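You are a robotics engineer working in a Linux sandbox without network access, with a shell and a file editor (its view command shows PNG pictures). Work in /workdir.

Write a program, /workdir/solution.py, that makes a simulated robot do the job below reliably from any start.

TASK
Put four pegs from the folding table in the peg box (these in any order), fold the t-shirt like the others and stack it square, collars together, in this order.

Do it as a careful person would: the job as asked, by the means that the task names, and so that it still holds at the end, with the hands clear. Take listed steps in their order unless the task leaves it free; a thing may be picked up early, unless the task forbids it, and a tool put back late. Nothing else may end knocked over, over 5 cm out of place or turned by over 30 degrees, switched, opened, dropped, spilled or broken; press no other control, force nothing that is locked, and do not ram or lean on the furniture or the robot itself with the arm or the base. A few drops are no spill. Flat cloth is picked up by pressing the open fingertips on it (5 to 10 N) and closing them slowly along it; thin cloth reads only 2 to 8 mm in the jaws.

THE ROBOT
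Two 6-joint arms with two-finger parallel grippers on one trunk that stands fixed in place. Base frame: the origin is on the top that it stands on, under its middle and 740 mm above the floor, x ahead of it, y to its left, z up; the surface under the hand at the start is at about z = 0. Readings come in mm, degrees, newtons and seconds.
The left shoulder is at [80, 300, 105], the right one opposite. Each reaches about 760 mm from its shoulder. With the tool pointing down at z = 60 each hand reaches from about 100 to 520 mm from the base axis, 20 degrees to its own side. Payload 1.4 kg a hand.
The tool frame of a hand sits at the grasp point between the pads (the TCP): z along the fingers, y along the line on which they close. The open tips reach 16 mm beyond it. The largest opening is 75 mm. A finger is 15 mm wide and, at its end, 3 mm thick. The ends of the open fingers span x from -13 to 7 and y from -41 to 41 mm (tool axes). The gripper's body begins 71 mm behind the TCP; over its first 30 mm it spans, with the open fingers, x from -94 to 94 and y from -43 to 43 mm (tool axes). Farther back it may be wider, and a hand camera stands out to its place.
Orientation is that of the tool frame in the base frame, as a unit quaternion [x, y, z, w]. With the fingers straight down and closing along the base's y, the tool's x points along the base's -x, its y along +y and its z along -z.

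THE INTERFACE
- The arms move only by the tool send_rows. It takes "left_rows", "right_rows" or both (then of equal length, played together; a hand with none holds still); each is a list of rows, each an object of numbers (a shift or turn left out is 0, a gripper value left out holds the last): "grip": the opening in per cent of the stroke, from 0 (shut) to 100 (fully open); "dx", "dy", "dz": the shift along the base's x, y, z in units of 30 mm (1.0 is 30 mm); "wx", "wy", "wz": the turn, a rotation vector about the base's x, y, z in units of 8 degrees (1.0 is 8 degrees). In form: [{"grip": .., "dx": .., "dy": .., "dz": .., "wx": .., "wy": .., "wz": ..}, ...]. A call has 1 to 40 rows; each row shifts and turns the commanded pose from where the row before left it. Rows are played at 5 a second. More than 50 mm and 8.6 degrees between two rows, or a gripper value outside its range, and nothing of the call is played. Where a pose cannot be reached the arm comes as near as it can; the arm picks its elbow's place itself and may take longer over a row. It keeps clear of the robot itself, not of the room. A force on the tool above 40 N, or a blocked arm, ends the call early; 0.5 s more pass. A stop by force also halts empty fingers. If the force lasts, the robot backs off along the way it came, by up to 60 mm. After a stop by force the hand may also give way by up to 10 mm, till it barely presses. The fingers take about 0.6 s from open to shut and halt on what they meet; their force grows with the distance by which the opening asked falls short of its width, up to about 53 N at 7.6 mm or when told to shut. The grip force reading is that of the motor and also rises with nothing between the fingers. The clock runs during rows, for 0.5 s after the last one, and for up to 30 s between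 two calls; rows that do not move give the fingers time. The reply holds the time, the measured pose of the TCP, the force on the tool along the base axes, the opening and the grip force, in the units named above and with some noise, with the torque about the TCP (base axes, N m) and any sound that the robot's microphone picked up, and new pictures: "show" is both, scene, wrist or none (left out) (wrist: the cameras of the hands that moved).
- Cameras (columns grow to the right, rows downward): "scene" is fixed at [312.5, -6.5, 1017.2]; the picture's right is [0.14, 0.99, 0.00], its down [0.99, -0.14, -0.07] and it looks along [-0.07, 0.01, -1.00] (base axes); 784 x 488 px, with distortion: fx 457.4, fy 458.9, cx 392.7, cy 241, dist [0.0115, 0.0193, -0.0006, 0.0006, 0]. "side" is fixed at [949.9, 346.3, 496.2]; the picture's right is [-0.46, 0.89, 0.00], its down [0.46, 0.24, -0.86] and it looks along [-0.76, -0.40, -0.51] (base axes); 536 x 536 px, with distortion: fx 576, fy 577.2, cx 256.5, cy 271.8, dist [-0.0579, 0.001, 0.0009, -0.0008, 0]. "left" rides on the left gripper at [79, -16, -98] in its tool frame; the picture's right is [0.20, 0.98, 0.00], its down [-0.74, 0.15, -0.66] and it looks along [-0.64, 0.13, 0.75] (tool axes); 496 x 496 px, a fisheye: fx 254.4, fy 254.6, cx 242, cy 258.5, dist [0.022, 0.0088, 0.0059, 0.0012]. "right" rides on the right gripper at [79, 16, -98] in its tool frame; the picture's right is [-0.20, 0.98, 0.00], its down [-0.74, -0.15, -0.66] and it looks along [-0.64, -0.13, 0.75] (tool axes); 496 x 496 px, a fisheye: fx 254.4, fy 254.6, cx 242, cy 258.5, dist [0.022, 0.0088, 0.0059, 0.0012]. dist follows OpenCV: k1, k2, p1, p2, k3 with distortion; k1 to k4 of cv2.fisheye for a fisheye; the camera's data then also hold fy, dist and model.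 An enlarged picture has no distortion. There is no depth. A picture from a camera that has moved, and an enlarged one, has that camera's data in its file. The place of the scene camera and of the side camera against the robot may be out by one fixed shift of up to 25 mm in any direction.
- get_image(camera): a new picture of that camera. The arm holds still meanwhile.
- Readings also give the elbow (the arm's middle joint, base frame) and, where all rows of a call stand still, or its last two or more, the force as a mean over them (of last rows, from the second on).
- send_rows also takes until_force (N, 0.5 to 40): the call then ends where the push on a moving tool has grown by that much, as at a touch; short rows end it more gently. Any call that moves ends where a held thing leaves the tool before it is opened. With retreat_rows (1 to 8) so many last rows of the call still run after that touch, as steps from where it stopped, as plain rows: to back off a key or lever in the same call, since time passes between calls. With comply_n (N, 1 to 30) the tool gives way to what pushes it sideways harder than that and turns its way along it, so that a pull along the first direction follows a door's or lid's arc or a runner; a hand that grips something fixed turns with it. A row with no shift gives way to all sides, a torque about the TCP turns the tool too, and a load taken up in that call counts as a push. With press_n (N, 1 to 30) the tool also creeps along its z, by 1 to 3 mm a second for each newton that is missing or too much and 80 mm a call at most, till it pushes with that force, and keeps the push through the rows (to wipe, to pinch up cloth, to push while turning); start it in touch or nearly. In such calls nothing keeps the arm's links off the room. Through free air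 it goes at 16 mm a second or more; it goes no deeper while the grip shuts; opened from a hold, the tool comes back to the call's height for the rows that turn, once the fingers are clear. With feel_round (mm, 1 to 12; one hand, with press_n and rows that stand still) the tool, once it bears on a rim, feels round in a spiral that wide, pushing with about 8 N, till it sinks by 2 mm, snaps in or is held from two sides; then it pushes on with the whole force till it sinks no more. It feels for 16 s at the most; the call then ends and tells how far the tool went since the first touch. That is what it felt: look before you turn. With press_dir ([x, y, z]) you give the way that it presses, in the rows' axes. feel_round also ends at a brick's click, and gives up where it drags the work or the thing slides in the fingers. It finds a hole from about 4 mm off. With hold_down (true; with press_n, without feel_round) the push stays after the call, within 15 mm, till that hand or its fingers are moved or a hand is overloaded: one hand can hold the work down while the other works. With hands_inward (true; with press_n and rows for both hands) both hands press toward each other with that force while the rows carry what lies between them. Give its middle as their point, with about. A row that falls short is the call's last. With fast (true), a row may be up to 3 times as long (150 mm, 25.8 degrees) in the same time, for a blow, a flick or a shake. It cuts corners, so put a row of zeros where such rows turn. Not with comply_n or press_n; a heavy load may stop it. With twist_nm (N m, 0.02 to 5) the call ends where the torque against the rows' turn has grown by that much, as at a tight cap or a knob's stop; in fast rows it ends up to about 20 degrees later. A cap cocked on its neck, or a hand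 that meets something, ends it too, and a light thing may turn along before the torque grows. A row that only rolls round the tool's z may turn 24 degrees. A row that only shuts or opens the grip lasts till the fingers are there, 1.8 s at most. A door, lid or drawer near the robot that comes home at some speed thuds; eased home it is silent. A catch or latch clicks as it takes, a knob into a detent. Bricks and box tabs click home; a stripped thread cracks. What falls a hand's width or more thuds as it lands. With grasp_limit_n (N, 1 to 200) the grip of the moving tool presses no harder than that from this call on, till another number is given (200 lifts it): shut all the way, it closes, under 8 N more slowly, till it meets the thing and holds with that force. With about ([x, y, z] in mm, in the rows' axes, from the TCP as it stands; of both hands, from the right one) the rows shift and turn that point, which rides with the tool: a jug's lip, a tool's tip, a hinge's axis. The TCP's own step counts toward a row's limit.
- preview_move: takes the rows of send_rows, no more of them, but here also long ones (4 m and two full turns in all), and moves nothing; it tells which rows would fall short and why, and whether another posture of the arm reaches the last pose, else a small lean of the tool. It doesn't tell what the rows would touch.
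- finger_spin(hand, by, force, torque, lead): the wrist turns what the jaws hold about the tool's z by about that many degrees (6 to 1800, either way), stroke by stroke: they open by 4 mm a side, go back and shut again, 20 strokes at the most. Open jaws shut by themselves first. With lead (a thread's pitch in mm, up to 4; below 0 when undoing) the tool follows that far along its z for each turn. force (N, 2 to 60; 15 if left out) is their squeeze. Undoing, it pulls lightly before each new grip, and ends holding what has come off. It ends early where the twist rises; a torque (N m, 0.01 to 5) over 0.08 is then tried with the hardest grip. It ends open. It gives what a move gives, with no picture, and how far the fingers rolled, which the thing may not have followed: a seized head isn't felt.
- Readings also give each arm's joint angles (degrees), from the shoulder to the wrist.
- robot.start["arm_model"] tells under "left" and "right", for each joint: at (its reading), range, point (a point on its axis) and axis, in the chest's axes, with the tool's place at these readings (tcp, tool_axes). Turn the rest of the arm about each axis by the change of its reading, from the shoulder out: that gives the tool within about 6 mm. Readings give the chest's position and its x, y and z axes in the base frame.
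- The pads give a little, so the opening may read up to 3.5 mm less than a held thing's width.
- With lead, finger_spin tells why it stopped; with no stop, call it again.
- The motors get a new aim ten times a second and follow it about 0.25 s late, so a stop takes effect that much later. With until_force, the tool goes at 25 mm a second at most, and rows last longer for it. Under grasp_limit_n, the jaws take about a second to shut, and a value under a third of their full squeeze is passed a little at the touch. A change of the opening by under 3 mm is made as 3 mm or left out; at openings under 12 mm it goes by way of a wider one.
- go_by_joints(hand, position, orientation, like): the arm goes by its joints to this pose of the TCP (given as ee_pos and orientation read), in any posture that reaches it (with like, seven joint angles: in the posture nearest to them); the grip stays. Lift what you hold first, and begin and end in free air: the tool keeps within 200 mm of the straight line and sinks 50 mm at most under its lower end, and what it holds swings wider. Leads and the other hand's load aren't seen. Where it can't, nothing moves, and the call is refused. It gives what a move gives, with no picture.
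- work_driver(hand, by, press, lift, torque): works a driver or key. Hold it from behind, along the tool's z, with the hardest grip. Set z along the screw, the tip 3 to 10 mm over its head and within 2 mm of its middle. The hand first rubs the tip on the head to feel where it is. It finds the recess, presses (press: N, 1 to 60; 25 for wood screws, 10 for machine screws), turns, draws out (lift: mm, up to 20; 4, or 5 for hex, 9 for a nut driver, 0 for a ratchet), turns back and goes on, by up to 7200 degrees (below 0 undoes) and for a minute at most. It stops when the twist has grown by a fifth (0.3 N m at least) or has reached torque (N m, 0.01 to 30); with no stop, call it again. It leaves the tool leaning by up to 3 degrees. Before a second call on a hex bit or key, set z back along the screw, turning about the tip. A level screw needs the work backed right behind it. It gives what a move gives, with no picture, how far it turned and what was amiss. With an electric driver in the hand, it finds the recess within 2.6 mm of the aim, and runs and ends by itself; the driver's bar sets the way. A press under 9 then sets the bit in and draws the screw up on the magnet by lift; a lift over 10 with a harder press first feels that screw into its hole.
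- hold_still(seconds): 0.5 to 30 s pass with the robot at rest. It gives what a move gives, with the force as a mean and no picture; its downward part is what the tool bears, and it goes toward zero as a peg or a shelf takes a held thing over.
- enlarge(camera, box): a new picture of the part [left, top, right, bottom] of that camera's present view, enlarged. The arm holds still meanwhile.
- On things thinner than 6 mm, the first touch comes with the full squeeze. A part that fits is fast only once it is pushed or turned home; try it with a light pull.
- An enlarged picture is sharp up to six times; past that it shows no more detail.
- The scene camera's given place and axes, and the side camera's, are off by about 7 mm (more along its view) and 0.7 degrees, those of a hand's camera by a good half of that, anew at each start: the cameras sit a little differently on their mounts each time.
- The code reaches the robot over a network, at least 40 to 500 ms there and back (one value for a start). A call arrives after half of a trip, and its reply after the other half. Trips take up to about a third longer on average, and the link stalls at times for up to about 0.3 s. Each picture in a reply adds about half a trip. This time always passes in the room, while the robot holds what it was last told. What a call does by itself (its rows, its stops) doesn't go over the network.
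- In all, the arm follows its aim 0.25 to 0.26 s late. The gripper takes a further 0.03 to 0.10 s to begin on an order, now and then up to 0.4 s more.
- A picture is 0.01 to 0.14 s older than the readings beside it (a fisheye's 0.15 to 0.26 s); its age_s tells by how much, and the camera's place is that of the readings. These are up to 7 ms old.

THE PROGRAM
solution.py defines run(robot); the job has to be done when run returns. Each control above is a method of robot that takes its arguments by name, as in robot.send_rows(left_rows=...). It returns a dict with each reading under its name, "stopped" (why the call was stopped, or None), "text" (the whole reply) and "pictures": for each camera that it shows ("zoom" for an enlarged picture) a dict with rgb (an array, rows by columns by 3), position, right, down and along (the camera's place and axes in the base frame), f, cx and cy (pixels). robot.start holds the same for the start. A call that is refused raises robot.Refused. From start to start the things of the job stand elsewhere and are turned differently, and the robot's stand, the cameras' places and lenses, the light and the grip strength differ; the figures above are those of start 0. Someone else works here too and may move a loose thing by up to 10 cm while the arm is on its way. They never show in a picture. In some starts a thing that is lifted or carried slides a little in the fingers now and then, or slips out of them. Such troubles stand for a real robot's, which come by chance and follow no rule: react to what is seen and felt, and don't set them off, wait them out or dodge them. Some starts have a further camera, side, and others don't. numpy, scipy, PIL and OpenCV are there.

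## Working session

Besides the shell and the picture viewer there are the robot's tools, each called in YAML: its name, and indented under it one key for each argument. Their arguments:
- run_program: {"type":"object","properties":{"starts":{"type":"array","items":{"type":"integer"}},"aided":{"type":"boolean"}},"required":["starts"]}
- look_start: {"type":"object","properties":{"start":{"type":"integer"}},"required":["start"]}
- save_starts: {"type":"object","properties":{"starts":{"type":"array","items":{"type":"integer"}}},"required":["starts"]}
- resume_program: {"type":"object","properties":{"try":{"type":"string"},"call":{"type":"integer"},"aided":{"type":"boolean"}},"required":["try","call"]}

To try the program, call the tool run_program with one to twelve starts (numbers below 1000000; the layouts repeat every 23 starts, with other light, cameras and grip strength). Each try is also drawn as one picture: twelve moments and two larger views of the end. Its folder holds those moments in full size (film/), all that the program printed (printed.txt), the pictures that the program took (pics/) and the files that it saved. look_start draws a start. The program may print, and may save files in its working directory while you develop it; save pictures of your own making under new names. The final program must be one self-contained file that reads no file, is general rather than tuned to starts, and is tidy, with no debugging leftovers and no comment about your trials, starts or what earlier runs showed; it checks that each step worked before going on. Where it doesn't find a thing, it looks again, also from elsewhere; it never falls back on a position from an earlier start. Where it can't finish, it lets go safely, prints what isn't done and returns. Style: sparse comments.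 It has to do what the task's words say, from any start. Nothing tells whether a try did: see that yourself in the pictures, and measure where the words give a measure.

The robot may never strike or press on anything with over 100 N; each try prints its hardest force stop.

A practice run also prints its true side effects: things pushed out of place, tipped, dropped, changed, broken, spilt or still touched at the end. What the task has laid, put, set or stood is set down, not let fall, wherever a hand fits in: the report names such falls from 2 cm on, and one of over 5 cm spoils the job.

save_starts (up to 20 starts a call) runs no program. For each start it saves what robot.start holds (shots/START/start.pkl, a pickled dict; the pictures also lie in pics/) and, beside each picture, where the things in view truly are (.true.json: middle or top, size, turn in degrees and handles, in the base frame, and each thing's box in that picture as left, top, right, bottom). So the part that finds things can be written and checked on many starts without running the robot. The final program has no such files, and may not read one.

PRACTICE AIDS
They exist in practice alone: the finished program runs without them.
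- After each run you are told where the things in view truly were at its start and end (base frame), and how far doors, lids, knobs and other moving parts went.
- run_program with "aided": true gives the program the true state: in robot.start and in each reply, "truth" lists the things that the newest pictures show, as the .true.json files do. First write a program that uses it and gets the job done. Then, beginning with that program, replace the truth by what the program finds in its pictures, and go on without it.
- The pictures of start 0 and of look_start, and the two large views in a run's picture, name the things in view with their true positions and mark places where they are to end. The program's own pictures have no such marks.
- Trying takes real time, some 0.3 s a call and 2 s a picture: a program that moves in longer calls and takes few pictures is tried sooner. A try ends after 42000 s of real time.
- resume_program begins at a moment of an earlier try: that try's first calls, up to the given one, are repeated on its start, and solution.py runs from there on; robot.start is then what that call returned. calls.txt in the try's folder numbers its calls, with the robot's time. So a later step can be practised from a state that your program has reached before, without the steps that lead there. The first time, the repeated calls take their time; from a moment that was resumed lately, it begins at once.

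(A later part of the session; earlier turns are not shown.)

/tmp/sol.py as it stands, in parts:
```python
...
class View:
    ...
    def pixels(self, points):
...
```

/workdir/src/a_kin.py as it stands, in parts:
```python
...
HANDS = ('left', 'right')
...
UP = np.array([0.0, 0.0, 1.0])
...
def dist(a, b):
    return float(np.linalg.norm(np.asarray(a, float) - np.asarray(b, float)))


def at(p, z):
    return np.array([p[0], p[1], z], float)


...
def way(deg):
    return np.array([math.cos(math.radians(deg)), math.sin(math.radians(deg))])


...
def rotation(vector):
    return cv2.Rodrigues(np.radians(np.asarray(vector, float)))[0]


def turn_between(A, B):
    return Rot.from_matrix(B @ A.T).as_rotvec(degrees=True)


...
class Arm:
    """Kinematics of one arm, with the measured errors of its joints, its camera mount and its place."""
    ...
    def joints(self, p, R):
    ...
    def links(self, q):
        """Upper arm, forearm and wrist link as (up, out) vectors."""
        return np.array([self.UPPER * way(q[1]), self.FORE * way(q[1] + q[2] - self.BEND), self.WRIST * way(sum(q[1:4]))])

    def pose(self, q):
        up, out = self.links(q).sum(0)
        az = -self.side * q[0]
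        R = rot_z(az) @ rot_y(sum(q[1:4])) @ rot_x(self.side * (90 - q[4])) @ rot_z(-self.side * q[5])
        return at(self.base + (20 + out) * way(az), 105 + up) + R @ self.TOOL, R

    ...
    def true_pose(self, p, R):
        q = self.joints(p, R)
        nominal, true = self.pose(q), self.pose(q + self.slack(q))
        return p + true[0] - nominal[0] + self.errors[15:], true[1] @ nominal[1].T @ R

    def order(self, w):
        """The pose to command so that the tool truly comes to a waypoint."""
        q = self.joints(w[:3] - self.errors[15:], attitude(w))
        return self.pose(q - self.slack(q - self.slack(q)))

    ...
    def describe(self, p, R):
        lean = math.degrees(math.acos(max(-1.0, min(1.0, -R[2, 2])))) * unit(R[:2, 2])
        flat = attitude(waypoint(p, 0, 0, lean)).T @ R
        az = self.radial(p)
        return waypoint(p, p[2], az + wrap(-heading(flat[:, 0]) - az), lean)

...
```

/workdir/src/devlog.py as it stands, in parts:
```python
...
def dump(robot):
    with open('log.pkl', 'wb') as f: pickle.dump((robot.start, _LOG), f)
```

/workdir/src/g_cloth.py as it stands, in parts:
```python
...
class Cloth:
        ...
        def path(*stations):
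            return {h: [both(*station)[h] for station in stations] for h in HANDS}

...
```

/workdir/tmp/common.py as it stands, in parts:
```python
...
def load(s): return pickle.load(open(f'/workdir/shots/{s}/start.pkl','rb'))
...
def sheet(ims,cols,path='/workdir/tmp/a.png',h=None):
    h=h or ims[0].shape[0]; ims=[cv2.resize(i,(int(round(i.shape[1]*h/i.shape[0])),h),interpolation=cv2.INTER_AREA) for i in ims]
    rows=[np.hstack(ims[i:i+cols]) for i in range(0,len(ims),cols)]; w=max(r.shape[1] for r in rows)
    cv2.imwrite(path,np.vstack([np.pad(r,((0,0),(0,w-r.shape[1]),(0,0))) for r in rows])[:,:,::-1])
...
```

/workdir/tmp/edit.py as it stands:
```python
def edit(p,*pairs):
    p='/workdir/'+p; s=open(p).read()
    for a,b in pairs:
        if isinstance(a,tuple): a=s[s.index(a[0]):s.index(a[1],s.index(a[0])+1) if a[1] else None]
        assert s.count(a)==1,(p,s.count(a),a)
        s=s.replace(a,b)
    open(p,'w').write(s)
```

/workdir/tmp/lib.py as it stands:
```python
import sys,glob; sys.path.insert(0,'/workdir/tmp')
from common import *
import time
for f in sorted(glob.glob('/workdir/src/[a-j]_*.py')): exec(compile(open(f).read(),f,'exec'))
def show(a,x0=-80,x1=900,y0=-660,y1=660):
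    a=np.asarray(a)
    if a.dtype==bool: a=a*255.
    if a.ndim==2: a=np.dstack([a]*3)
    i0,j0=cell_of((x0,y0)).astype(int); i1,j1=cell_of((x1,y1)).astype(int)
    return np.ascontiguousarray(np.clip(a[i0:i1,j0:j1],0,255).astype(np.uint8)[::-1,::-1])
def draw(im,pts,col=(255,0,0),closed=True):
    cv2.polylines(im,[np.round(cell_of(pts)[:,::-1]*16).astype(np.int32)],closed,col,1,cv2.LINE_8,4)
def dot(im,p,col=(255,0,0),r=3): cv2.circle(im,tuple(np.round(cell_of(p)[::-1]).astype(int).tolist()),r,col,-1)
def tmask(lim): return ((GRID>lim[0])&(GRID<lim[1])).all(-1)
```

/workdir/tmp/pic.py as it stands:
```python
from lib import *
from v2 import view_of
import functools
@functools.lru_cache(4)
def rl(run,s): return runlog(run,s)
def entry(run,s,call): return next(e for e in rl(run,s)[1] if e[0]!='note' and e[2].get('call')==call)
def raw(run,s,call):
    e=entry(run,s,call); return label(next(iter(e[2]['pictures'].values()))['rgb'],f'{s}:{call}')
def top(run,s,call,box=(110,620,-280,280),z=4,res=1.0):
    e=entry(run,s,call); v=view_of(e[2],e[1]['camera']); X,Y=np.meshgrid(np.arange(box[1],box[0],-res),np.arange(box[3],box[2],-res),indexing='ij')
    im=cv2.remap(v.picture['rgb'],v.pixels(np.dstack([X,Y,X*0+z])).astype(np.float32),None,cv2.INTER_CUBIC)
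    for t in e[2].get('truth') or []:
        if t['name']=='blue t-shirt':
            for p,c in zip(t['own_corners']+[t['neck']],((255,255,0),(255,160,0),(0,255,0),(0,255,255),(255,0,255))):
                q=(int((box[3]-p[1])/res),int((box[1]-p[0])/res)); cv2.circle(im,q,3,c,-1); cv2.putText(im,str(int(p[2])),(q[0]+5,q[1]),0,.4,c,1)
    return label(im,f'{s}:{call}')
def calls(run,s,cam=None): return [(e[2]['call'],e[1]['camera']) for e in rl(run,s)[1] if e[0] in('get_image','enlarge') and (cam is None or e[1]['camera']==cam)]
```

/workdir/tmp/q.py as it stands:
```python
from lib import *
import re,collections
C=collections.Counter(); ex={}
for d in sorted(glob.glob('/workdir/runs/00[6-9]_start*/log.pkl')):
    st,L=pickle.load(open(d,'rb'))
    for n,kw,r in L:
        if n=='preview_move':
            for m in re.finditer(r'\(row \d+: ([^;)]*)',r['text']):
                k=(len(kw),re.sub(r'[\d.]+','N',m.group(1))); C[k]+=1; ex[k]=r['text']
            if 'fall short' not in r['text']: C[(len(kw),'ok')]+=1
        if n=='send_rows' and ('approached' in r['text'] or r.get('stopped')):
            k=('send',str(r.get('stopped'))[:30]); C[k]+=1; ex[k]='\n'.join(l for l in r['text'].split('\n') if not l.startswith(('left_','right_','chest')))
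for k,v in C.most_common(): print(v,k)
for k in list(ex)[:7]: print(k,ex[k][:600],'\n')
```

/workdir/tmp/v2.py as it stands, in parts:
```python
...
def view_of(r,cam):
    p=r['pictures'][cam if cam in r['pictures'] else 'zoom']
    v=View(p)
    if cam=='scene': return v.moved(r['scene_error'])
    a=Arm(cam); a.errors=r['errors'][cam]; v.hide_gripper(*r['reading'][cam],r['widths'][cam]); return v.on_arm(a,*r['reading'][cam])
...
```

View /workdir/tmp/b.png

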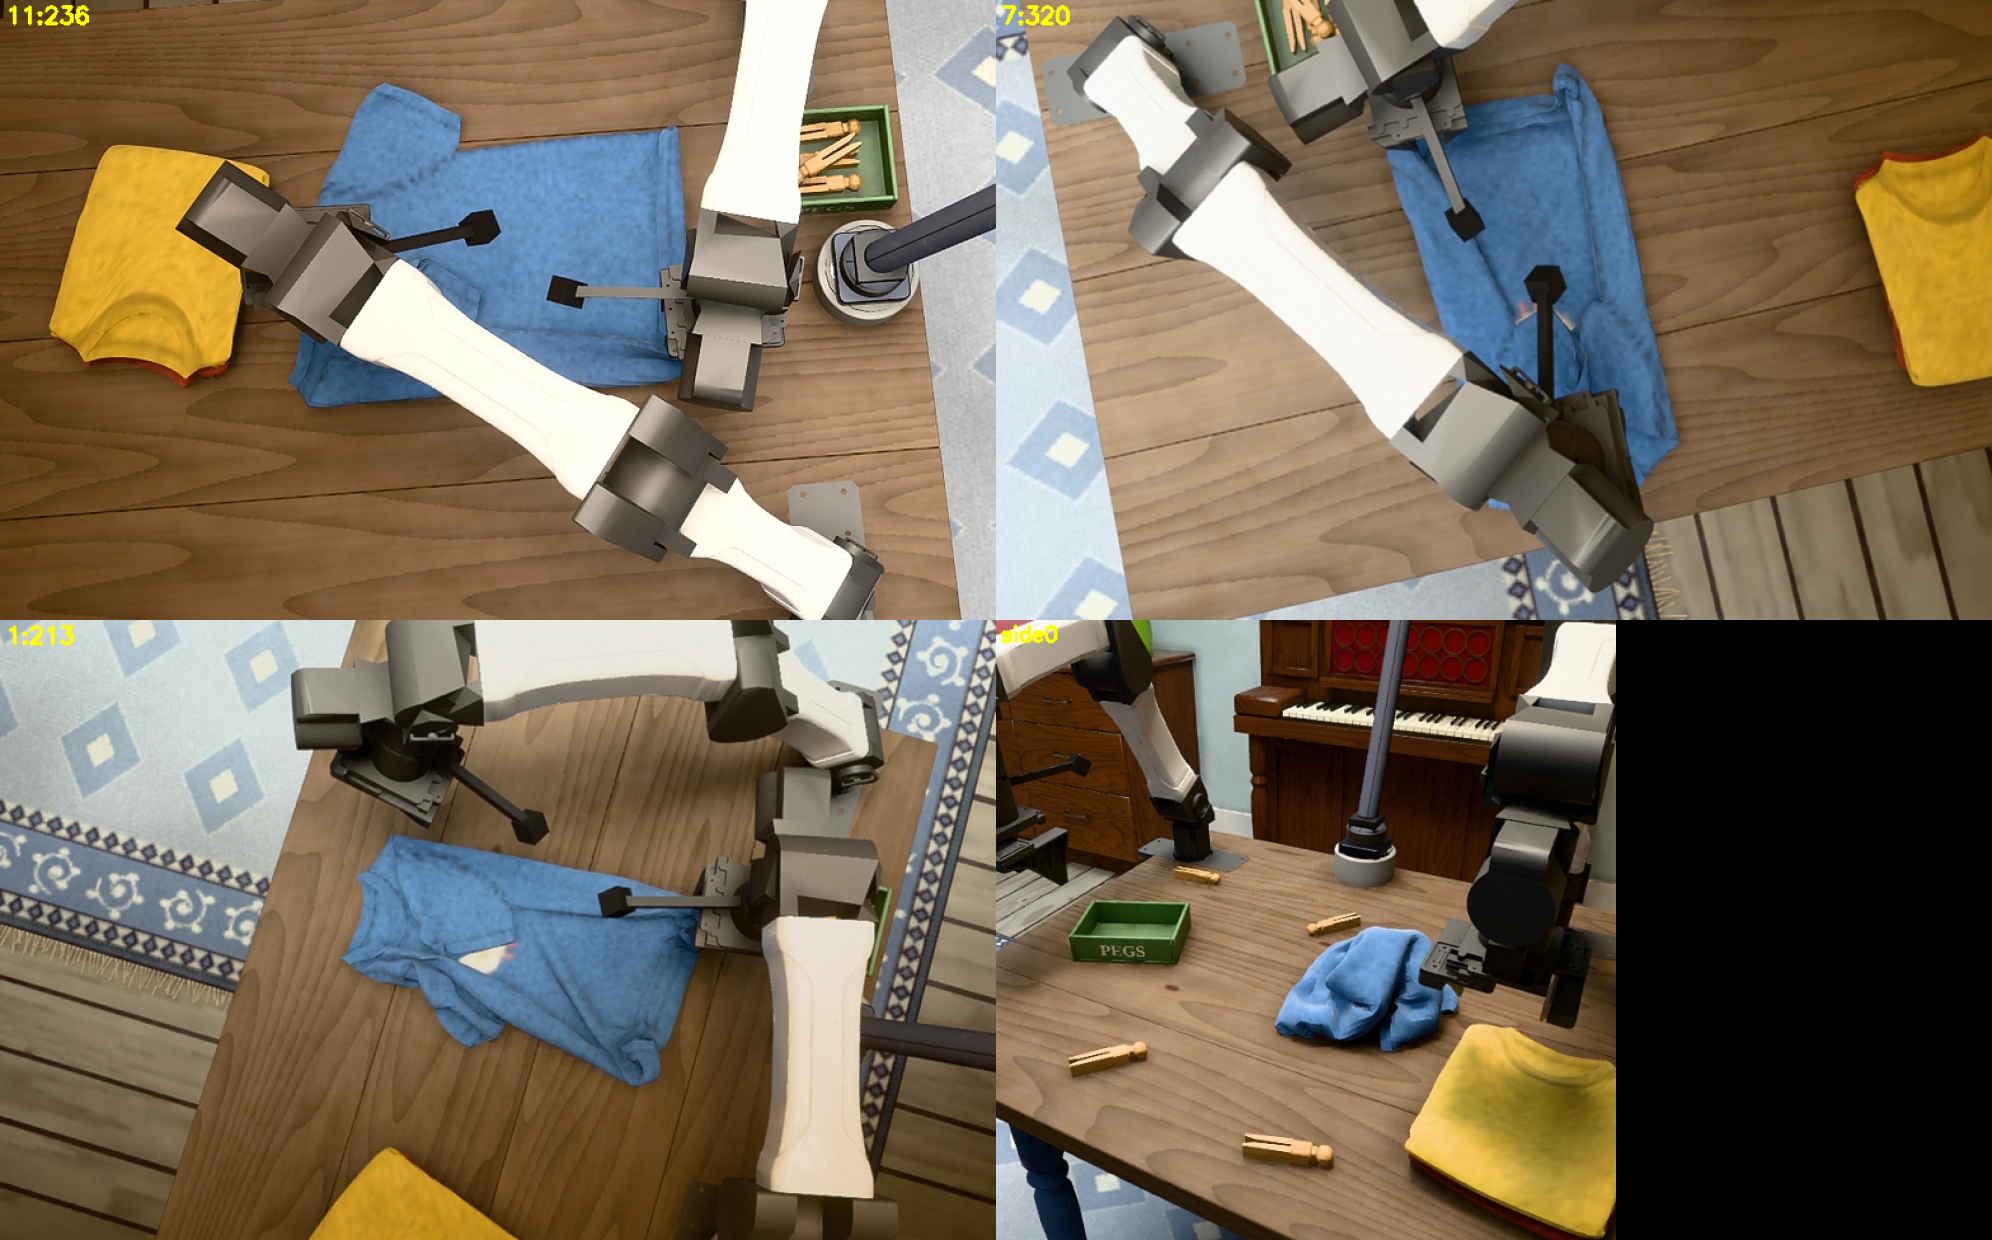

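```bash
cd /workdir/tmp && sed -i "s|    st,L=pickle.load(open(d,'rb'))|    try: st,L=pickle.load(open(d,'rb'))\n    except EOFError: continue|" q.py && python3 q.py | cut -c1-700
```

```text
2027 (1, "the arm would meet the robot's body")
1079 (2, 'ok')
903 (2, 'the arm would meet the other arm')
868 (1, 'the arm would meet the other arm')
795 (1, 'ok')
196 (1, 'joint N at its end (N is at the shoulder')
150 ('send', 'None')
29 (2, "the arm would meet the robot's body")
17 ('send', 'stopped in row 3 (right hand):')
6 ('send', 'stopped in row 2 (left hand): ')
4 (1, 'joint N, N at its end (N is at the shoulder')
3 ('send', 'stopped in row 1 (left hand): ')
1 ('send', 'stopped in row 5 (right hand):')
(1, "the arm would meet the robot's body") left hand would fall short: row 8, 9 (row 8: the arm would meet the robot's body; short by 59.0 mm and 0.0 degrees; no clear posture reaches the last pose from here; it does with the tool turned by [-1.0, 15.0, 0.0] degrees about the base axes) 

('send', 'None') time: 378.5
left hand out of reach, approached as far as the arm can: row 1 (row 1: the arm would meet the other arm; short by 55.0 mm and 0.0 degrees)
left joints allow a turn about the tool's z of: [0.0, 0.0]
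right joints allow a turn about the tool's z of: [70.0, 0.0] 

('send', 'stopped in row 3 (right hand):') time: 160.2
right joints allow a turn about the tool's z of: [160.0, -90.0]
stops so far: 3, the hardest at 40 N
stopped in row 3 (right hand): the force on the tool passed its limit at 40 N (the readings are from after the stop); the commanded pose is now the measured one 

(1, 'the arm would meet the other arm') right hand would fall short: row 4, 5, 6 (row 4: the arm would meet the other arm; short by 65.0 mm and 6.0 degrees; another posture of the arm reaches the last pose) 

(1, 'joint N at its end (N is at the shoulder') right hand would fall short: row 9 (row 9: joint 4 at its end (1 is at the shoulder); short by 183.0 mm and 130.0 degrees; another posture of the arm reaches the last pose) 

(1, 'joint N, N at its end (N is at the shoulder') right hand would fall short: row 9, 10 (row 9: joint 4, 6 at its end (1 is at the shoulder); short by 438.0 mm and 89.0 degrees; another posture of the arm reaches the last pose) 

(2, "the arm would meet the robot's body") right hand would fall short: row 4, 5 (row 4: the arm would meet the robot's body; short by 16.0 mm and 2.0 degrees; no clear posture reaches the last pose from here; it does with the tool turned by [-20.0, 21.0, -8.0] degrees about the base axes) 
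```

```bash
cd /workdir/tmp && cat > cd.py <<'E'
from lib import *
import re
A={h:Arm(h) for h in HANDS}
def poses(start,rows):
    p,R=start; out=[(p,R)]
    for r in rows:
        p=p+30*np.array([r.get(k,0) for k in('dx','dy','dz')]); R=rotation(8*np.array([r.get(k,0) for k in('wx','wy','wz')]))@R; out.append((p,R))
    return out
def mid(a,b,f): return a[0]+f*(b[0]-a[0]), rotation(f*turn_between(a[1],b[1]))@a[1]
OK={};BAD={}
def key(P): return tuple(np.round(np.r_[P['left'][0],P['right'][0],P['left'][1][0],P['right'][1][0]]/np.r_[[6]*6,[.06]*6]).astype(int))
def Q(P): return np.array([A[h].joints(*P[h]) for h in HANDS])
for d in sorted(glob.glob('/workdir/runs/00[6-9]_start*/log.pkl')):
    try: st,L=pickle.load(open(d,'rb'))
    except EOFError: continue
    for n,kw,r in L:
        if n!='preview_move' or 'aim' not in r or 'errors' not in r: continue
        T={}
        for h in HANDS:
            a=Arm(h); a.errors=r['errors'][h]
            if len(a.errors)!=18: break
            T[h]=poses(a.order(r['aim'][h]),kw.get(h+'_rows',[]))
        if len(T)<2: continue
        N=max(len(t) for t in T.values())
        for h in HANDS: T[h]+=T[h][-1:]*(N-len(T[h]))
        F=[(int(m[2]),m[1],m[3],float(m[4]),float(m[5])) for m in re.finditer(r'(left|right) hand would fall short: [^(]*\(row (\d+): (.*?); short by ([\d.]+) mm and ([\d.]+) deg',r['text'])]
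        first=min([f[0] for f in F],default=N)
        for i in range(1,first):
            for f in (.5,1):
                P={h:mid(T[h][i-1],T[h][i],f) for h in HANDS}; OK.setdefault(key(P),P)
        for row,h,why,mm,deg in F:
            if row==first and 'meet' in why:
                Ps=[{g:mid(T[g][row-1],T[g][row],f) for g in HANDS} for f in np.linspace(0,1,7)]
                BAD.setdefault((key(Ps[-1]),key(Ps[0]),'other' in why,h),(Ps,'other' in why,h,mm,dist(T[h][row][0],T[h][row-1][0]),len(kw),len(F),d))
ok=np.array([Q(P) for P in OK.values()]); bad=[(np.array([Q(P) for P in b[0]]),)+b[1:] for b in BAD.values()]
pickle.dump((ok,bad),open('cd.pkl','wb')); print(ok.shape,len(bad),sum(b[1] for b in bad))
for b in [b for b in bad if b[1]][::25]: print(b[1:7])
E
python3 cd.py
```

```text
(17835, 2, 6) 1139 680
(True, 'left', 37.0, 187.76119680105475, 2, 2)
(True, 'left', 20.0, 178.41475569225594, 2, 1)
(True, 'left', 76.0, 76.52702066757602, 2, 2)
(True, 'left', 77.0, 76.77012199532527, 1, 1)
(True, 'right', 101.0, 100.87854760470424, 1, 1)
(True, 'right', 119.0, 121.22231063408657, 2, 1)
(True, 'left', 76.0, 75.58646609969557, 1, 1)
(True, 'right', 101.0, 106.13878147824667, 2, 2)
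(True, 'left', 71.0, 70.71745536406533, 1, 1)
(True, 'right', 62.0, 61.85749435797972, 2, 2)
(True, 'left', 19.0, 19.248778064667604, 2, 2)
(True, 'right', 137.0, 302.4648679372886, 2, 2)
(True, 'left', 95.0, 94.64733768632256, 1, 1)
(True, 'left', 95.0, 94.55347585959653, 1, 1)
(True, 'right', 99.0, 106.51755636446221, 2, 2)
(True, 'right', 102.0, 106.49388272646279, 2, 2)
(True, 'right', 82.0, 80.83101779497436, 1, 1)
(True, 'right', 95.0, 103.99402455073515, 2, 2)
(True, 'right', 97.0, 104.03416580193529, 2, 2)
(True, 'left', 27.0, 148.4194701442873, 2, 2)
(True, 'left', 63.0, 196.80791096972445, 2, 1)
(True, 'right', 64.0, 68.13210557963015, 2, 1)
(True, 'right', 96.0, 101.37340637965737, 2, 2)
(True, 'right', 101.0, 101.45928729458659, 1, 1)
(True, 'left', 39.0, 69.74029308543386, 2, 2)
(True, 'left', 10.0, 268.1969448900895, 2, 2)
(True, 'left', 94.0, 187.02231485098525, 2, 2)
(True, 'left', 41.0, 186.8077888683292, 2, 2)
```

```bash
cd /workdir/tmp && cat > cf.py <<'E'
from lib import *
ok,bad=pickle.load(open('cd.pkl','rb'))
A=[Arm(h) for h in HANDS]
def L(a,b,n): return np.linspace(a,b,n)
def groups(arm,q):
    az=-arm.side*q[0]; out=at(way(az),0)
    P=lambda v: at(arm.base,105)+out*(20+v[1])+UP*v[0]
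    l=np.cumsum(arm.links(q),0); p,R=arm.pose(q)
    e2=l[0]+60*way(q[1]+q[2]-90)
    T=lambda *pts: p+np.array(pts,float)@R.T
    s=arm.side
    return [L(at(arm.base,20),P((0,0)),3), L(P((0,0)),P(l[0]),8), L(P(l[0]),P(e2),2), L(P(e2),P(l[1]),8), L(P(l[1]),P(l[1]),1),
            L(P(l[2]),P(l[2]),1), T((-70,0,-166)), T((0,0,-166),(0,0,-130)), T((0,-25,-88),(0,25,-88),(0,0,-88)), T((0,0,-45),(0,0,-20),(0,0,5)), T((79,-16*s,-98),(45,-8*s,-100)), T((-45,0,-88),(-75,0,-88))]
names='base upper elbow fore w1 w2 w2b motor plate finger cam back'.split(); G=len(names)
pole=L((0,0,20),(0,0,700),24)
def D(qq):
    g=[groups(a,q) for a,q in zip(A,qq)]
    idx=np.r_[0,np.cumsum([len(x) for x in g[0]])[:-1]]
    X=[np.vstack(x) for x in g]
    red=lambda a,b: np.minimum.reduceat(np.minimum.reduceat(np.linalg.norm(a[:,None]-b,axis=-1),idx,0),idx,1)
    return red(X[0],X[1]),[red(x,x) for x in X],[np.minimum.reduceat(np.hypot(x[:,0],x[:,1]),idx) for x in X]
if __name__=='__main__':
    dok=[D(q) for q in ok]; dbad=[[D(q) for q in b[0]] for b in bad]
    pickle.dump((dok,dbad),open('cf.pkl','wb'))
E
time python3 cf.py; cat > cg.py <<'E'
from cf import *
dok,dbad=pickle.load(open('cf.pkl','rb'))
O=np.array([d[0] for d in dok]); B=np.array([np.min([d[0] for d in db],0) for db,b in zip(dbad,bad) if b[1]])
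O=O[O.min((1,2))<170]; print(O.shape,B.shape)
cl=lambda X,r:(X-r[:,None]-r).min((1,2))
def res(r): return np.r_[np.sqrt(np.maximum(1-cl(O,r),0)+1e-9)*.5,np.sqrt(np.maximum(cl(B,r)+1,0)+1e-9),(r-40)/30]
best=min((optimize.minimize(lambda r:(res(r)**2).sum(),np.random.RandomState(i).uniform(25,55,G),method='Powell') for i in range(3)),key=lambda f:f.fun)
r=best.x; print(dict(zip(names,r.round())),best.fun)
print('ok pct',np.percentile(cl(O,r),[0,.1,.5,1,3,10]).round(),'bad pct',np.percentile(cl(B,r),[50,80,90,95,99,100]).round())
import collections
print(collections.Counter(tuple(sorted(names[k] for k in np.unravel_index((b-r[:,None]-r).argmin(),(G,G)))) for b in B).most_common(14))
np.set_printoptions(linewidth=200); print(names); print(np.minimum(O.min(0),O.min(0).T).round().astype(int))
E
time python3 cg.py
```

```text
(3065, 12, 12) (680, 12, 12)
{'base': np.float64(40.0), 'upper': np.float64(90.0), 'elbow': np.float64(40.0), 'fore': np.float64(37.0), 'w1': np.float64(37.0), 'w2': np.float64(56.0), 'w2b': np.float64(51.0), 'motor': np.float64(34.0), 'plate': np.float64(43.0), 'finger': np.float64(13.0), 'cam': np.float64(33.0), 'back': np.float64(-18.0)} 870.6695435748397
ok pct [-100.  -87.  -30.  -20.   -4.    3.] bad pct [-26.  -9.  -2.   1.  12.  18.]
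[(('plate', 'upper'), 225), (('cam', 'cam'), 158), (('upper', 'w2b'), 114), (('upper', 'w2'), 82), (('cam', 'plate'), 48), (('w2b', 'w2b'), 29), (('cam', 'w2b'), 12), (('fore', 'upper'), 4), (('cam', 'w2'), 3), (('cam', 'upper'), 3), (('cam', 'motor'), 1), (('motor', 'upper'), 1)]
['base', 'upper', 'elbow', 'fore', 'w1', 'w2', 'w2b', 'motor', 'plate', 'finger', 'cam', 'back']
[[562 409 409 221 221 175 156 187 159 134 114 109]
 [409 284 279  73  73  85  85  61  69  96  23  69]
 [409 279 279  73  73  89  85  76  74 105  72  78]
 [221  73  73  81  81 107  82 100 126 128  86 119]
 [221  73  73  81 154 141 123 145 143 148  86 149]
 [175  85  89 107 141 127 105 110 117 127  69  96]
 [156  85  85  82 123 105  90  98 104 121  66  86]
 [187  61  76 100 145 110  98 118  94 123  66  74]
 [159  69  74 126 143 117 104  94  92  95  56  73]
 [134  96 105 128 148 127 121 123  95  89  76  55]
 [114  23  72  86  86  69  66  66  56  76  29  12]
 [109  69  78 119 149  96  86  74  73  55  12  34]]
real	0m15.015s
user	0m14.607s
sys	0m0.374s

real	0m6.365s
user	0m6.382s
sys	0m0.139s
```

```bash
cd /workdir/tmp && sed -i 's/for f in (.5,1):/for f in (1,):/; s/OK.setdefault(key(P),P)/OK.setdefault(key(P),dict(P,src=(d[14:-8],r["call"],i,len(kw),N,first)))/; s/pickle.dump((ok,bad),open/pickle.dump([P["src"] for P in OK.values()],open("cs.pkl","wb")); pickle.dump((ok,bad),open/' cd.py && python3 cd.py | head -1 && python3 cf.py && cat >> cg.py <<'E'
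src=pickle.load(open('cs.pkl','rb')); O=np.array([d[0] for d in dok]); c=cl(O,r)
for i in np.argsort(c)[:60:3]: print(round(c[i]),src[i],[names[k] for k in np.unravel_index((O[i]-r[:,None]-r).argmin(),(G,G))])
E
python3 cg.py | cut -c1-420 | sed 's/np.float64//g'
```

```text
(9017, 2, 6) 1139 680
(2002, 12, 12) (680, 12, 12)
{'base': (40.0), 'upper': (93.0), 'elbow': (40.0), 'fore': (36.0), 'w1': (36.0), 'w2': (56.0), 'w2b': (52.0), 'motor': (33.0), 'plate': (42.0), 'finger': (40.0), 'cam': (34.0), 'back': (-18.0)} 639.0224723741992
ok pct [-104.  -76.  -31.  -21.   -5.    3.] bad pct [-27. -10.  -3.   0.  11.  17.]
[(('plate', 'upper'), 225), (('cam', 'cam'), 162), (('upper', 'w2b'), 113), (('upper', 'w2'), 81), (('w2b', 'w2b'), 29), (('cam', 'finger'), 26), (('cam', 'plate'), 20), (('cam', 'w2b'), 12), (('fore', 'upper'), 4), (('cam', 'w2'), 3), (('cam', 'upper'), 3), (('cam', 'motor'), 1), (('motor', 'upper'), 1)]
['base', 'upper', 'elbow', 'fore', 'w1', 'w2', 'w2b', 'motor', 'plate', 'finger', 'cam', 'back']
[[562 409 409 221 221 175 156 187 159 134 114 109]
 [409 284 279  73  73  85  90  61  69  96  23  69]
 [409 279 279  73  73  89  86  76  74 118  72  78]
 [221  73  73  81  81 109  86 100 126 148  86 119]
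 [221  73  73  81 154 141 123 145 143 148  86 149]
 [175  85  89 109 141 127 105 110 117 127  69  96]
 [156  90  86  86 123 105  90  98 104 121  66  86]
 [187  61  76 100 145 110  98 118  94 123  66  74]
 [159  69  74 126 143 117 104  94  92  95  56  73]
 [134  96 118 148 148 127 121 123  95  89  76  55]
 [114  23  72  86  86  69  66  66  56  76  29  12]
 [109  69  78 119 149  96  86  74  73  55  12  34]]
-104 ('009_start20', 153, 5, 2, 7, 7) ['cam', 'upper']
-54 ('009_start12', 758, 2, 2, 13, 13) ['upper', 'w2b']
-36 ('009_start7', 190, 5, 2, 13, 6) ['plate', 'upper']
-31 ('009_start7', 190, 4, 2, 13, 6) ['plate', 'upper']
-28 ('009_start7', 199, 4, 2, 13, 5) ['plate', 'upper']
-23 ('009_start12', 756, 1, 1, 7, 2) ['upper', 'plate']
-22 ('009_start7', 193, 4, 2, 13, 5) ['plate', 'upper']
-21 ('009_start7', 232, 4, 2, 13, 5) ['plate', 'upper']
-16 ('009_start1', 204, 5, 2, 13, 13) ['plate', 'upper']
-15 ('009_start5', 251, 12, 2, 13, 13) ['plate', 'upper']
-13 ('009_start1', 204, 11, 2, 13, 13) ['plate', 'upper']
-13 ('008_start22', 136, 4, 2, 6, 6) ['w2b', 'w2b']
-12 ('009_start12', 758, 7, 2, 13, 13) ['upper', 'fore']
-11 ('008_start22', 194, 5, 2, 6, 6) ['w2b', 'w2b']
-11 ('009_start18', 188, 5, 2, 13, 13) ['upper', 'plate']
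-8 ('009_start5', 251, 11, 2, 13, 13) ['w2', 'upper']
-7 ('008_start13', 273, 5, 2, 6, 6) ['w2b', 'w2b']
-6 ('008_start22', 63, 6, 1, 11, 11) ['cam', 'upper']
-6 ('009_start1', 192, 6, 2, 13, 13) ['upper', 'plate']
-6 ('009_start12', 214, 4, 2, 13, 5) ['upper', 'plate']
```

```bash
cd /workdir/tmp && cat > ch.py <<'E'
from cf import *
import collections
dok,dbad=pickle.load(open('cf.pkl','rb'))
r=np.array([40,45,45,36,36,50,50,33,30,12,30,0.])
seen=set()
for db,b in zip(dbad,bad):
    if not b[1]: continue
    C=np.array([d[0]-r[:,None]-r for d in db]); f=np.clip(1-b[3]/max(b[4],1),0,1); k=int(round(f*6))
    P=[[A[j].describe(*A[j].pose(b[0][kk][j])).round().astype(int).tolist() for j in (0,1)] for kk in (k,6)]
    key=(b[7],C.min()//15,b[2],b[5])
    if key in seen or C.min()<10: continue
    seen.add(key)
    print(b[7][14:-8],b[2],b[5],b[6],round(f,2),round(C.min()),[names[x] for x in np.unravel_index(C.min(0).argmin(),(G,G))],P[0],P[1])
E
python3 ch.py | cut -c1-260 | head -40
```

```text
008_start8 left 2 1 0.89 13 ['w2b', 'w2b'] [[209, 67, 154, -80, 0, -20], [214, -107, 149, 82, 1, 16]] [[188, 46, 152, -87, 0, -21], [197, -90, 147, 89, 1, 17]]
009_start1 left 2 2 0.73 42 ['upper', 'plate'] [[431, 183, 159, 9, 9, -4], [206, 128, 157, -7, 6, 10]] [[426, 122, 156, 2, 9, -7], [176, 129, 155, -2, 4, 9]]
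009_start1 right 2 2 0.75 42 ['upper', 'plate'] [[429, 152, 158, 6, 9, -6], [191, 128, 156, -5, 5, 10]] [[426, 122, 156, 2, 9, -7], [176, 129, 155, -2, 4, 9]]
009_start1 left 2 1 0.52 27 ['cam', 'cam'] [[433, 214, 161, 12, 9, -3], [218, 127, 158, 148, 5, 12]] [[426, 122, 156, 2, 9, -7], [174, 129, 156, 178, 2, 7]]
009_start1 left 2 2 0.89 46 ['plate', 'upper'] [[203, -116, 163, 10, 3, -13], [456, -226, 155, -1, 10, 1]] [[166, -148, 161, 7, 1, -14], [459, -198, 153, 2, 10, 2]]
009_start1 right 2 2 0.95 46 ['plate', 'upper'] [[166, -148, 161, 7, 1, -14], [459, -198, 153, 2, 10, 2]] [[166, -148, 161, 7, 1, -14], [459, -198, 153, 2, 10, 2]]
009_start11 left 2 1 0.62 27 ['cam', 'w2b'] [[462, 101, 106, 2, 7, -4], [192, 77, 53, 2, -2, 0]] [[463, 78, 109, 2, 8, -4], [192, 72, 54, 2, -2, 0]]
009_start11 left 1 1 0.01 28 ['cam', 'cam'] [[473, -29, 143, 2, 20, -18], [201, 39, 95, 182, -1, -1]] [[413, -76, 146, -6, 20, -16], [201, 39, 95, 182, -1, -1]]
009_start11 left 1 1 0.01 32 ['cam', 'cam'] [[473, -29, 143, 2, 20, -18], [201, 39, 95, 182, -1, -1]] [[413, -76, 146, -1, 20, -15], [201, 39, 95, 182, -1, -1]]
009_start11 right 1 1 0.0 38 ['cam', 'cam'] [[473, -29, 147, 2, 21, -18], [201, 40, 98, 182, 0, 0]] [[473, -29, 147, 2, 21, -18], [168, 2, 148, 159, -1, -1]]
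009_start11 left 1 1 0.0 14 ['fore', 'fore'] [[473, -29, 147, 2, 21, -18], [201, 40, 98, 182, 0, 0]] [[354, -105, 147, -21, 17, -18], [201, 40, 98, 182, 0, 0]]
009_start12 left 2 1 0.93 64 ['upper', 'plate'] [[434, 178, 150, -1, 8, -5], [196, 125, 152, 3, 6, 11]] [[434, 178, 150, -1, 8, -5], [196, 125, 152, 3, 6, 11]]
009_start12 right 2 2 0.86 37 ['cam', 'cam'] [[435, 178, 92, -1, 0, -3], [197, 131, 98, 183, 3, 1]] [[435, 178, 81, -1, -1, -3], [197, 131, 86, 183, 2, 0]]
009_start12 left 2 2 0.08 34 ['cam', 'w2b'] [[434, 178, 150, -1, 8, -5], [196, 125, 152, 3, 0, 11]] [[435, 178, 81, -1, -1, -3], [196, 125, 82, 3, -3, 2]]
009_start12 left 2 2 0.79 59 ['upper', 'plate'] [[434, 205, 152, 2, 8, -4], [211, 125, 154, 1, 12, 8]] [[434, 178, 150, -1, 8, -5], [197, 126, 153, 3, 11, 8]]
009_start12 right 2 2 0.74 59 ['upper', 'plate'] [[433, 232, 154, 6, 8, -3], [226, 124, 154, -2, 13, 8]] [[434, 178, 150, -1, 8, -5], [197, 126, 153, 3, 11, 8]]
009_start12 left 1 1 0.0 20 ['upper', 'plate'] [[436, 6, 141, -1, 9, -15], [197, 75, 157, 183, 4, 2]] [[385, -49, 152, -1, 10, -16], [197, 75, 157, 183, 4, 2]]
009_start12 right 1 1 0.0 13 ['cam', 'cam'] [[437, 6, 141, -1, 9, -15], [197, 74, 157, 183, 4, 2]] [[437, 6, 141, -1, 9, -15], [210, 14, 155, 172, 3, 1]]
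009_start12 right 1 1 0.02 22 ['cam', 'cam'] [[437, 6, 141, -1, 9, -15], [197, 74, 157, 183, 4, 2]] [[437, 6, 141, -1, 9, -15], [212, 13, 156, 127, 3, 1]]
009_start12 left 2 2 0.01 25 ['cam', 'cam'] [[437, 6, 141, -1, 9, -15], [196, 74, 157, 183, 4, 1]] [[441, 21, 152, -1, 11, -15], [200, 79, 157, 138, 5, 7]]
009_start12 right 2 2 0.06 25 ['cam', 'cam'] [[437, 6, 141, -1, 9, -15], [196, 74, 157, 183, 4, 1]] [[441, 21, 152, -1, 11, -15], [200, 79, 157, 138, 5, 7]]
009_start12 right 1 1 0.35 31 ['upper', 'plate'] [[437, 6, 141, -1, 9, -15], [197, 76, 157, 183, 4, 2]] [[437, 6, 141, -1, 9, -15], [199, 80, 156, 183, 4, 4]]
009_start18 right 2 2 0.96 63 ['upper', 'plate'] [[448, 221, 151, 2, 7, -3], [173, 136, 149, 2, 5, 11]] [[448, 221, 151, 2, 7, -3], [173, 136, 149, 2, 5, 11]]
009_start18 left 2 2 0.92 63 ['plate', 'upper'] [[169, -118, 150, -1, 1, -11], [483, -171, 151, -1, 15, 2]] [[169, -118, 150, -1, 1, -11], [483, -171, 151, -1, 15, 2]]
009_start18 right 2 2 0.92 26 ['cam', 'plate'] [[408, 172, 150, -2, 6, -4], [181, 159, 149, -2, 6, 14]] [[408, 172, 150, -2, 6, -4], [181, 159, 149, -2, 6, 14]]
009_start19 left 2 2 0.76 54 ['upper', 'plate'] [[503, 178, 152, 0, 19, -2], [217, 110, 152, -8, 3, 8]] [[506, 146, 150, -4, 20, -3], [202, 111, 151, -6, 2, 8]]
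009_start19 right 2 2 0.74 54 ['upper', 'plate'] [[499, 211, 155, 3, 18, 0], [232, 109, 152, -11, 4, 8]] [[506, 146, 150, -4, 20, -3], [202, 111, 151, -6, 2, 8]]
009_start19 right 1 1 0.0 29 ['fore', 'w2b'] [[501, -24, 116, -4, 23, -17], [202, 29, 107, 174, 0, -1]] [[501, -24, 116, -4, 23, -17], [289, -4, 150, 129, 1, 2]]
009_start19 left 1 1 0.0 19 ['cam', 'cam'] [[501, -24, 116, -4, 23, -17], [202, 29, 107, 174, 0, -1]] [[430, -76, 150, -5, 22, -17], [202, 29, 107, 174, 0, -1]]
009_start19 right 1 1 0.0 31 ['fore', 'w2b'] [[501, -24, 116, -4, 23, -17], [202, 29, 107, 174, 0, -1]] [[501, -24, 116, -4, 23, -17], [289, -4, 150, 129, 3, 2]]
009_start19 left 1 1 0.0 12 ['cam', 'cam'] [[501, -24, 116, -4, 23, -17], [202, 29, 107, 174, 0, -1]] [[430, -76, 150, -10, 23, -18], [202, 29, 107, 174, 0, -1]]
009_start19 left 1 1 0.01 32 ['cam', 'cam'] [[476, -45, 149, -2, 25, -18], [197, 30, 94, 176, 0, -1]] [[410, -90, 150, 3, 21, -16], [197, 30, 94, 176, 0, -1]]
009_start2 left 2 2 0.87 55 ['upper', 'plate'] [[474, 205, 155, 3, 12, -3], [206, 127, 150, -4, 4, 12]] [[477, 176, 153, 0, 12, -4], [191, 128, 150, -1, 3, 12]]
009_start2 right 2 2 0.85 55 ['upper', 'plate'] [[474, 205, 155, 3, 12, -3], [206, 127, 150, -4, 4, 12]] [[477, 176, 153, 0, 12, -4], [191, 128, 150, -1, 3, 12]]
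009_start2 left 1 1 0.01 24 ['cam', 'cam'] [[478, 1, 154, 0, 23, -16], [199, 51, 115, 179, 1, -1]] [[414, -59, 155, 1, 19, -15], [199, 51, 115, 179, 1, -1]]
009_start20 left 2 2 0.92 14 ['upper', 'w2b'] [[436, 234, 151, -27, 8, -1], [173, 162, 157, 56, 5, 19]] [[436, 234, 151, -27, 8, -1], [173, 162, 157, 56, 5, 19]]
009_start20 right 2 2 0.82 14 ['upper', 'w2b'] [[432, 258, 153, -22, 8, 0], [212, 128, 159, 50, 7, 18]] [[436, 234, 151, -27, 8, -1], [173, 162, 157, 56, 5, 19]]
009_start20 left 2 2 0.86 16 ['upper', 'w2b'] [[432, 258, 153, -22, 7, -2], [212, 128, 159, 50, 7, 18]] [[436, 234, 151, -27, 8, -2], [173, 162, 157, 56, 5, 19]]
009_start20 right 2 2 0.83 16 ['upper', 'w2b'] [[432, 258, 153, -22, 7, -2], [212, 128, 159, 50, 7, 18]] [[436, 234, 151, -27, 8, -2], [173, 162, 157, 56, 5, 19]]
009_start20 left 2 2 0.87 46 ['upper', 'plate'] [[432, 258, 153, -22, 8, 0], [212, 128, 160, 12, 4, 16]] [[436, 234, 151, -27, 8, -1], [174, 162, 158, 16, 3, 17]]
```

```bash
cd /workdir/tmp && cat > q.py <<'E'
from lib import *
for s in list(range(0,24)):
    st=load(s); h='left'; p=np.array(st[h+'_ee_pos']); R=Rot.from_quat(st[h+'_orientation']).as_matrix()
    print(s,(R.T@(st['pictures'][h]['position']-p)).round(),end='; ')
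E
python3 q.py
python3 - <<'E'
import sys; sys.path.insert(0,'/workdir/tmp')
from edit import edit
edit('/workdir/tmp/cd.py',("def Q(P): return np.array([A[h].joints(*P[h]) for h in HANDS])","def Q(P): return np.array([np.r_[A[h].joints(*P[h]),P['cam'][h]] for h in HANDS])"),
("    for n,kw,r in L:","    cam={h:Rot.from_quat(st[h+'_orientation']).as_matrix().T@(st['pictures'][h]['position']-np.array(st[h+'_ee_pos'])) for h in HANDS}\n    for n,kw,r in L:"),
("dict(P,src=","dict(P,cam=cam,src="),("Ps=[{g:mid(T[g][row-1],T[g][row],f) for g in HANDS} for","Ps=[dict({g:mid(T[g][row-1],T[g][row],f) for g in HANDS},cam=cam) for"))
edit('/workdir/tmp/cf.py',("    az=-arm","    q,cam=q[:6],q[6:]\n    az=-arm"),("T((79,-16*s,-98),(45,-8*s,-100)), T((-45,0,-88),(-75,0,-88))]","T(cam), T(*L(cam,(30,0,-100),4)[1:]), T((-45,0,-88),(-75,0,-88))]"),("finger cam back","finger cam stalk back"))
E
python3 cd.py | head -1 && python3 cf.py && python3 cg.py | cut -c1-420 | sed 's/np.float64//g' | head -28
```

```text
0 [ 78. -16. -98.]; 1 [ 79. -15. -98.]; 2 [ 80. -16. -98.]; 3 [ 79. -16. -97.]; 4 [ 80. -16. -98.]; 5 [ 78. -17. -98.]; 6 [ 78. -15. -98.]; 7 [ 78. -15. -98.]; 8 [ 78. -15. -98.]; 9 [ 80. -16. -98.]; 10 [ 78. -15. -98.]; 11 [ 79. -15. -97.]; 12 [ 78. -18. -98.]; 13 [ 80. -16. -97.]; 14 [ 77. -16. -98.]; 15 [ 78. -17. -98.]; 16 [ 79. -15. -98.]; 17 [ 80. -17. -98.]; 18 [ 79. -18. -98.]; 19 [ 77. -16. -98.]; 20 [ 79. -15. -98.]; 21 [ 78. -16. -98.]; 22 [ 79. -17. -98.]; 23 [ 78. -17. -98.]; (9017, 2, 6) 1139 680
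(2002, 12, 12) (680, 12, 12)
{'base': (40.0), 'upper': (93.0), 'elbow': (40.0), 'fore': (36.0), 'w1': (36.0), 'w2': (56.0), 'w2b': (52.0), 'motor': (33.0), 'plate': (42.0), 'finger': (40.0), 'cam': (34.0), 'back': (-18.0)} 639.0224723741992
ok pct [-104.  -76.  -31.  -21.   -5.    3.] bad pct [-27. -10.  -3.   0.  11.  17.]
[(('plate', 'upper'), 225), (('cam', 'cam'), 162), (('upper', 'w2b'), 113), (('upper', 'w2'), 81), (('w2b', 'w2b'), 29), (('cam', 'finger'), 26), (('cam', 'plate'), 20), (('cam', 'w2b'), 12), (('fore', 'upper'), 4), (('cam', 'w2'), 3), (('cam', 'upper'), 3), (('cam', 'motor'), 1), (('motor', 'upper'), 1)]
['base', 'upper', 'elbow', 'fore', 'w1', 'w2', 'w2b', 'motor', 'plate', 'finger', 'cam', 'back']
[[562 409 409 221 221 175 156 187 159 134 114 109]
 [409 284 279  73  73  85  90  61  69  96  23  69]
 [409 279 279  73  73  89  86  76  74 118  72  78]
 [221  73  73  81  81 109  86 100 126 148  86 119]
 [221  73  73  81 154 141 123 145 143 148  86 149]
 [175  85  89 109 141 127 105 110 117 127  69  96]
 [156  90  86  86 123 105  90  98 104 121  66  86]
 [187  61  76 100 145 110  98 118  94 123  66  74]
 [159  69  74 126 143 117 104  94  92  95  56  73]
 [134  96 118 148 148 127 121 123  95  89  76  55]
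 [114  23  72  86  86  69  66  66  56  76  29  12]
 [109  69  78 119 149  96  86  74  73  55  12  34]]
-104 ('009_start20', 153, 5, 2, 7, 7) ['cam', 'upper']
-54 ('009_start12', 758, 2, 2, 13, 13) ['upper', 'w2b']
-36 ('009_start7', 190, 5, 2, 13, 6) ['plate', 'upper']
-31 ('009_start7', 190, 4, 2, 13, 6) ['plate', 'upper']
-28 ('009_start7', 199, 4, 2, 13, 5) ['plate', 'upper']
-23 ('009_start12', 756, 1, 1, 7, 2) ['upper', 'plate']
-22 ('009_start7', 193, 4, 2, 13, 5) ['plate', 'upper']
-21 ('009_start7', 232, 4, 2, 13, 5) ['plate', 'upper']
-16 ('009_start1', 204, 5, 2, 13, 13) ['plate', 'upper']
-15 ('009_start5', 251, 12, 2, 13, 13) ['plate', 'upper']
-13 ('009_start1', 204, 11, 2, 13, 13) ['plate', 'upper']Traceback (most recent call last):
  File "<stdin>", line 3, in <module>
  File "/workdir/tmp/edit.py", line 2, in edit
    p='/workdir/'+p; s=open(p).read()
                       ~~~~^^^
FileNotFoundError: [Errno 2] No such file or directory: '/workdir//workdir/tmp/cd.py'
```

```bash
cd /workdir/tmp && cat > q2.py <<'E'
from pic import *
from cf import groups,A
ims=[]
for s,c in((11,236),(7,320),(1,213),(5,316)):
    e=entry('009',s,c); v=view_of(e[2],'scene'); im=np.ascontiguousarray(v.picture['rgb']).copy()
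    for a,h in zip(A,HANDS):
        b=Arm(h); b.errors=e[2]['errors'][h]
        p,R=b.true_pose(*e[2]['reading'][h]); q=a.joints(p,R)
        for g,col in zip(groups(a,q),[(0,0,255),(0,255,0),(255,0,255),(0,255,0),(255,0,0),(255,0,0),(255,128,0),(0,255,255),(255,255,0),(255,255,255),(255,0,0),(0,0,255)]):
            for u in v.pixels(g): cv2.circle(im,tuple(u.round().astype(int).tolist()),3,col,-1)
    ims.append(im)
sheet(ims,2,h=560)
E
python3 q2.py
```

```text
(no output)
```

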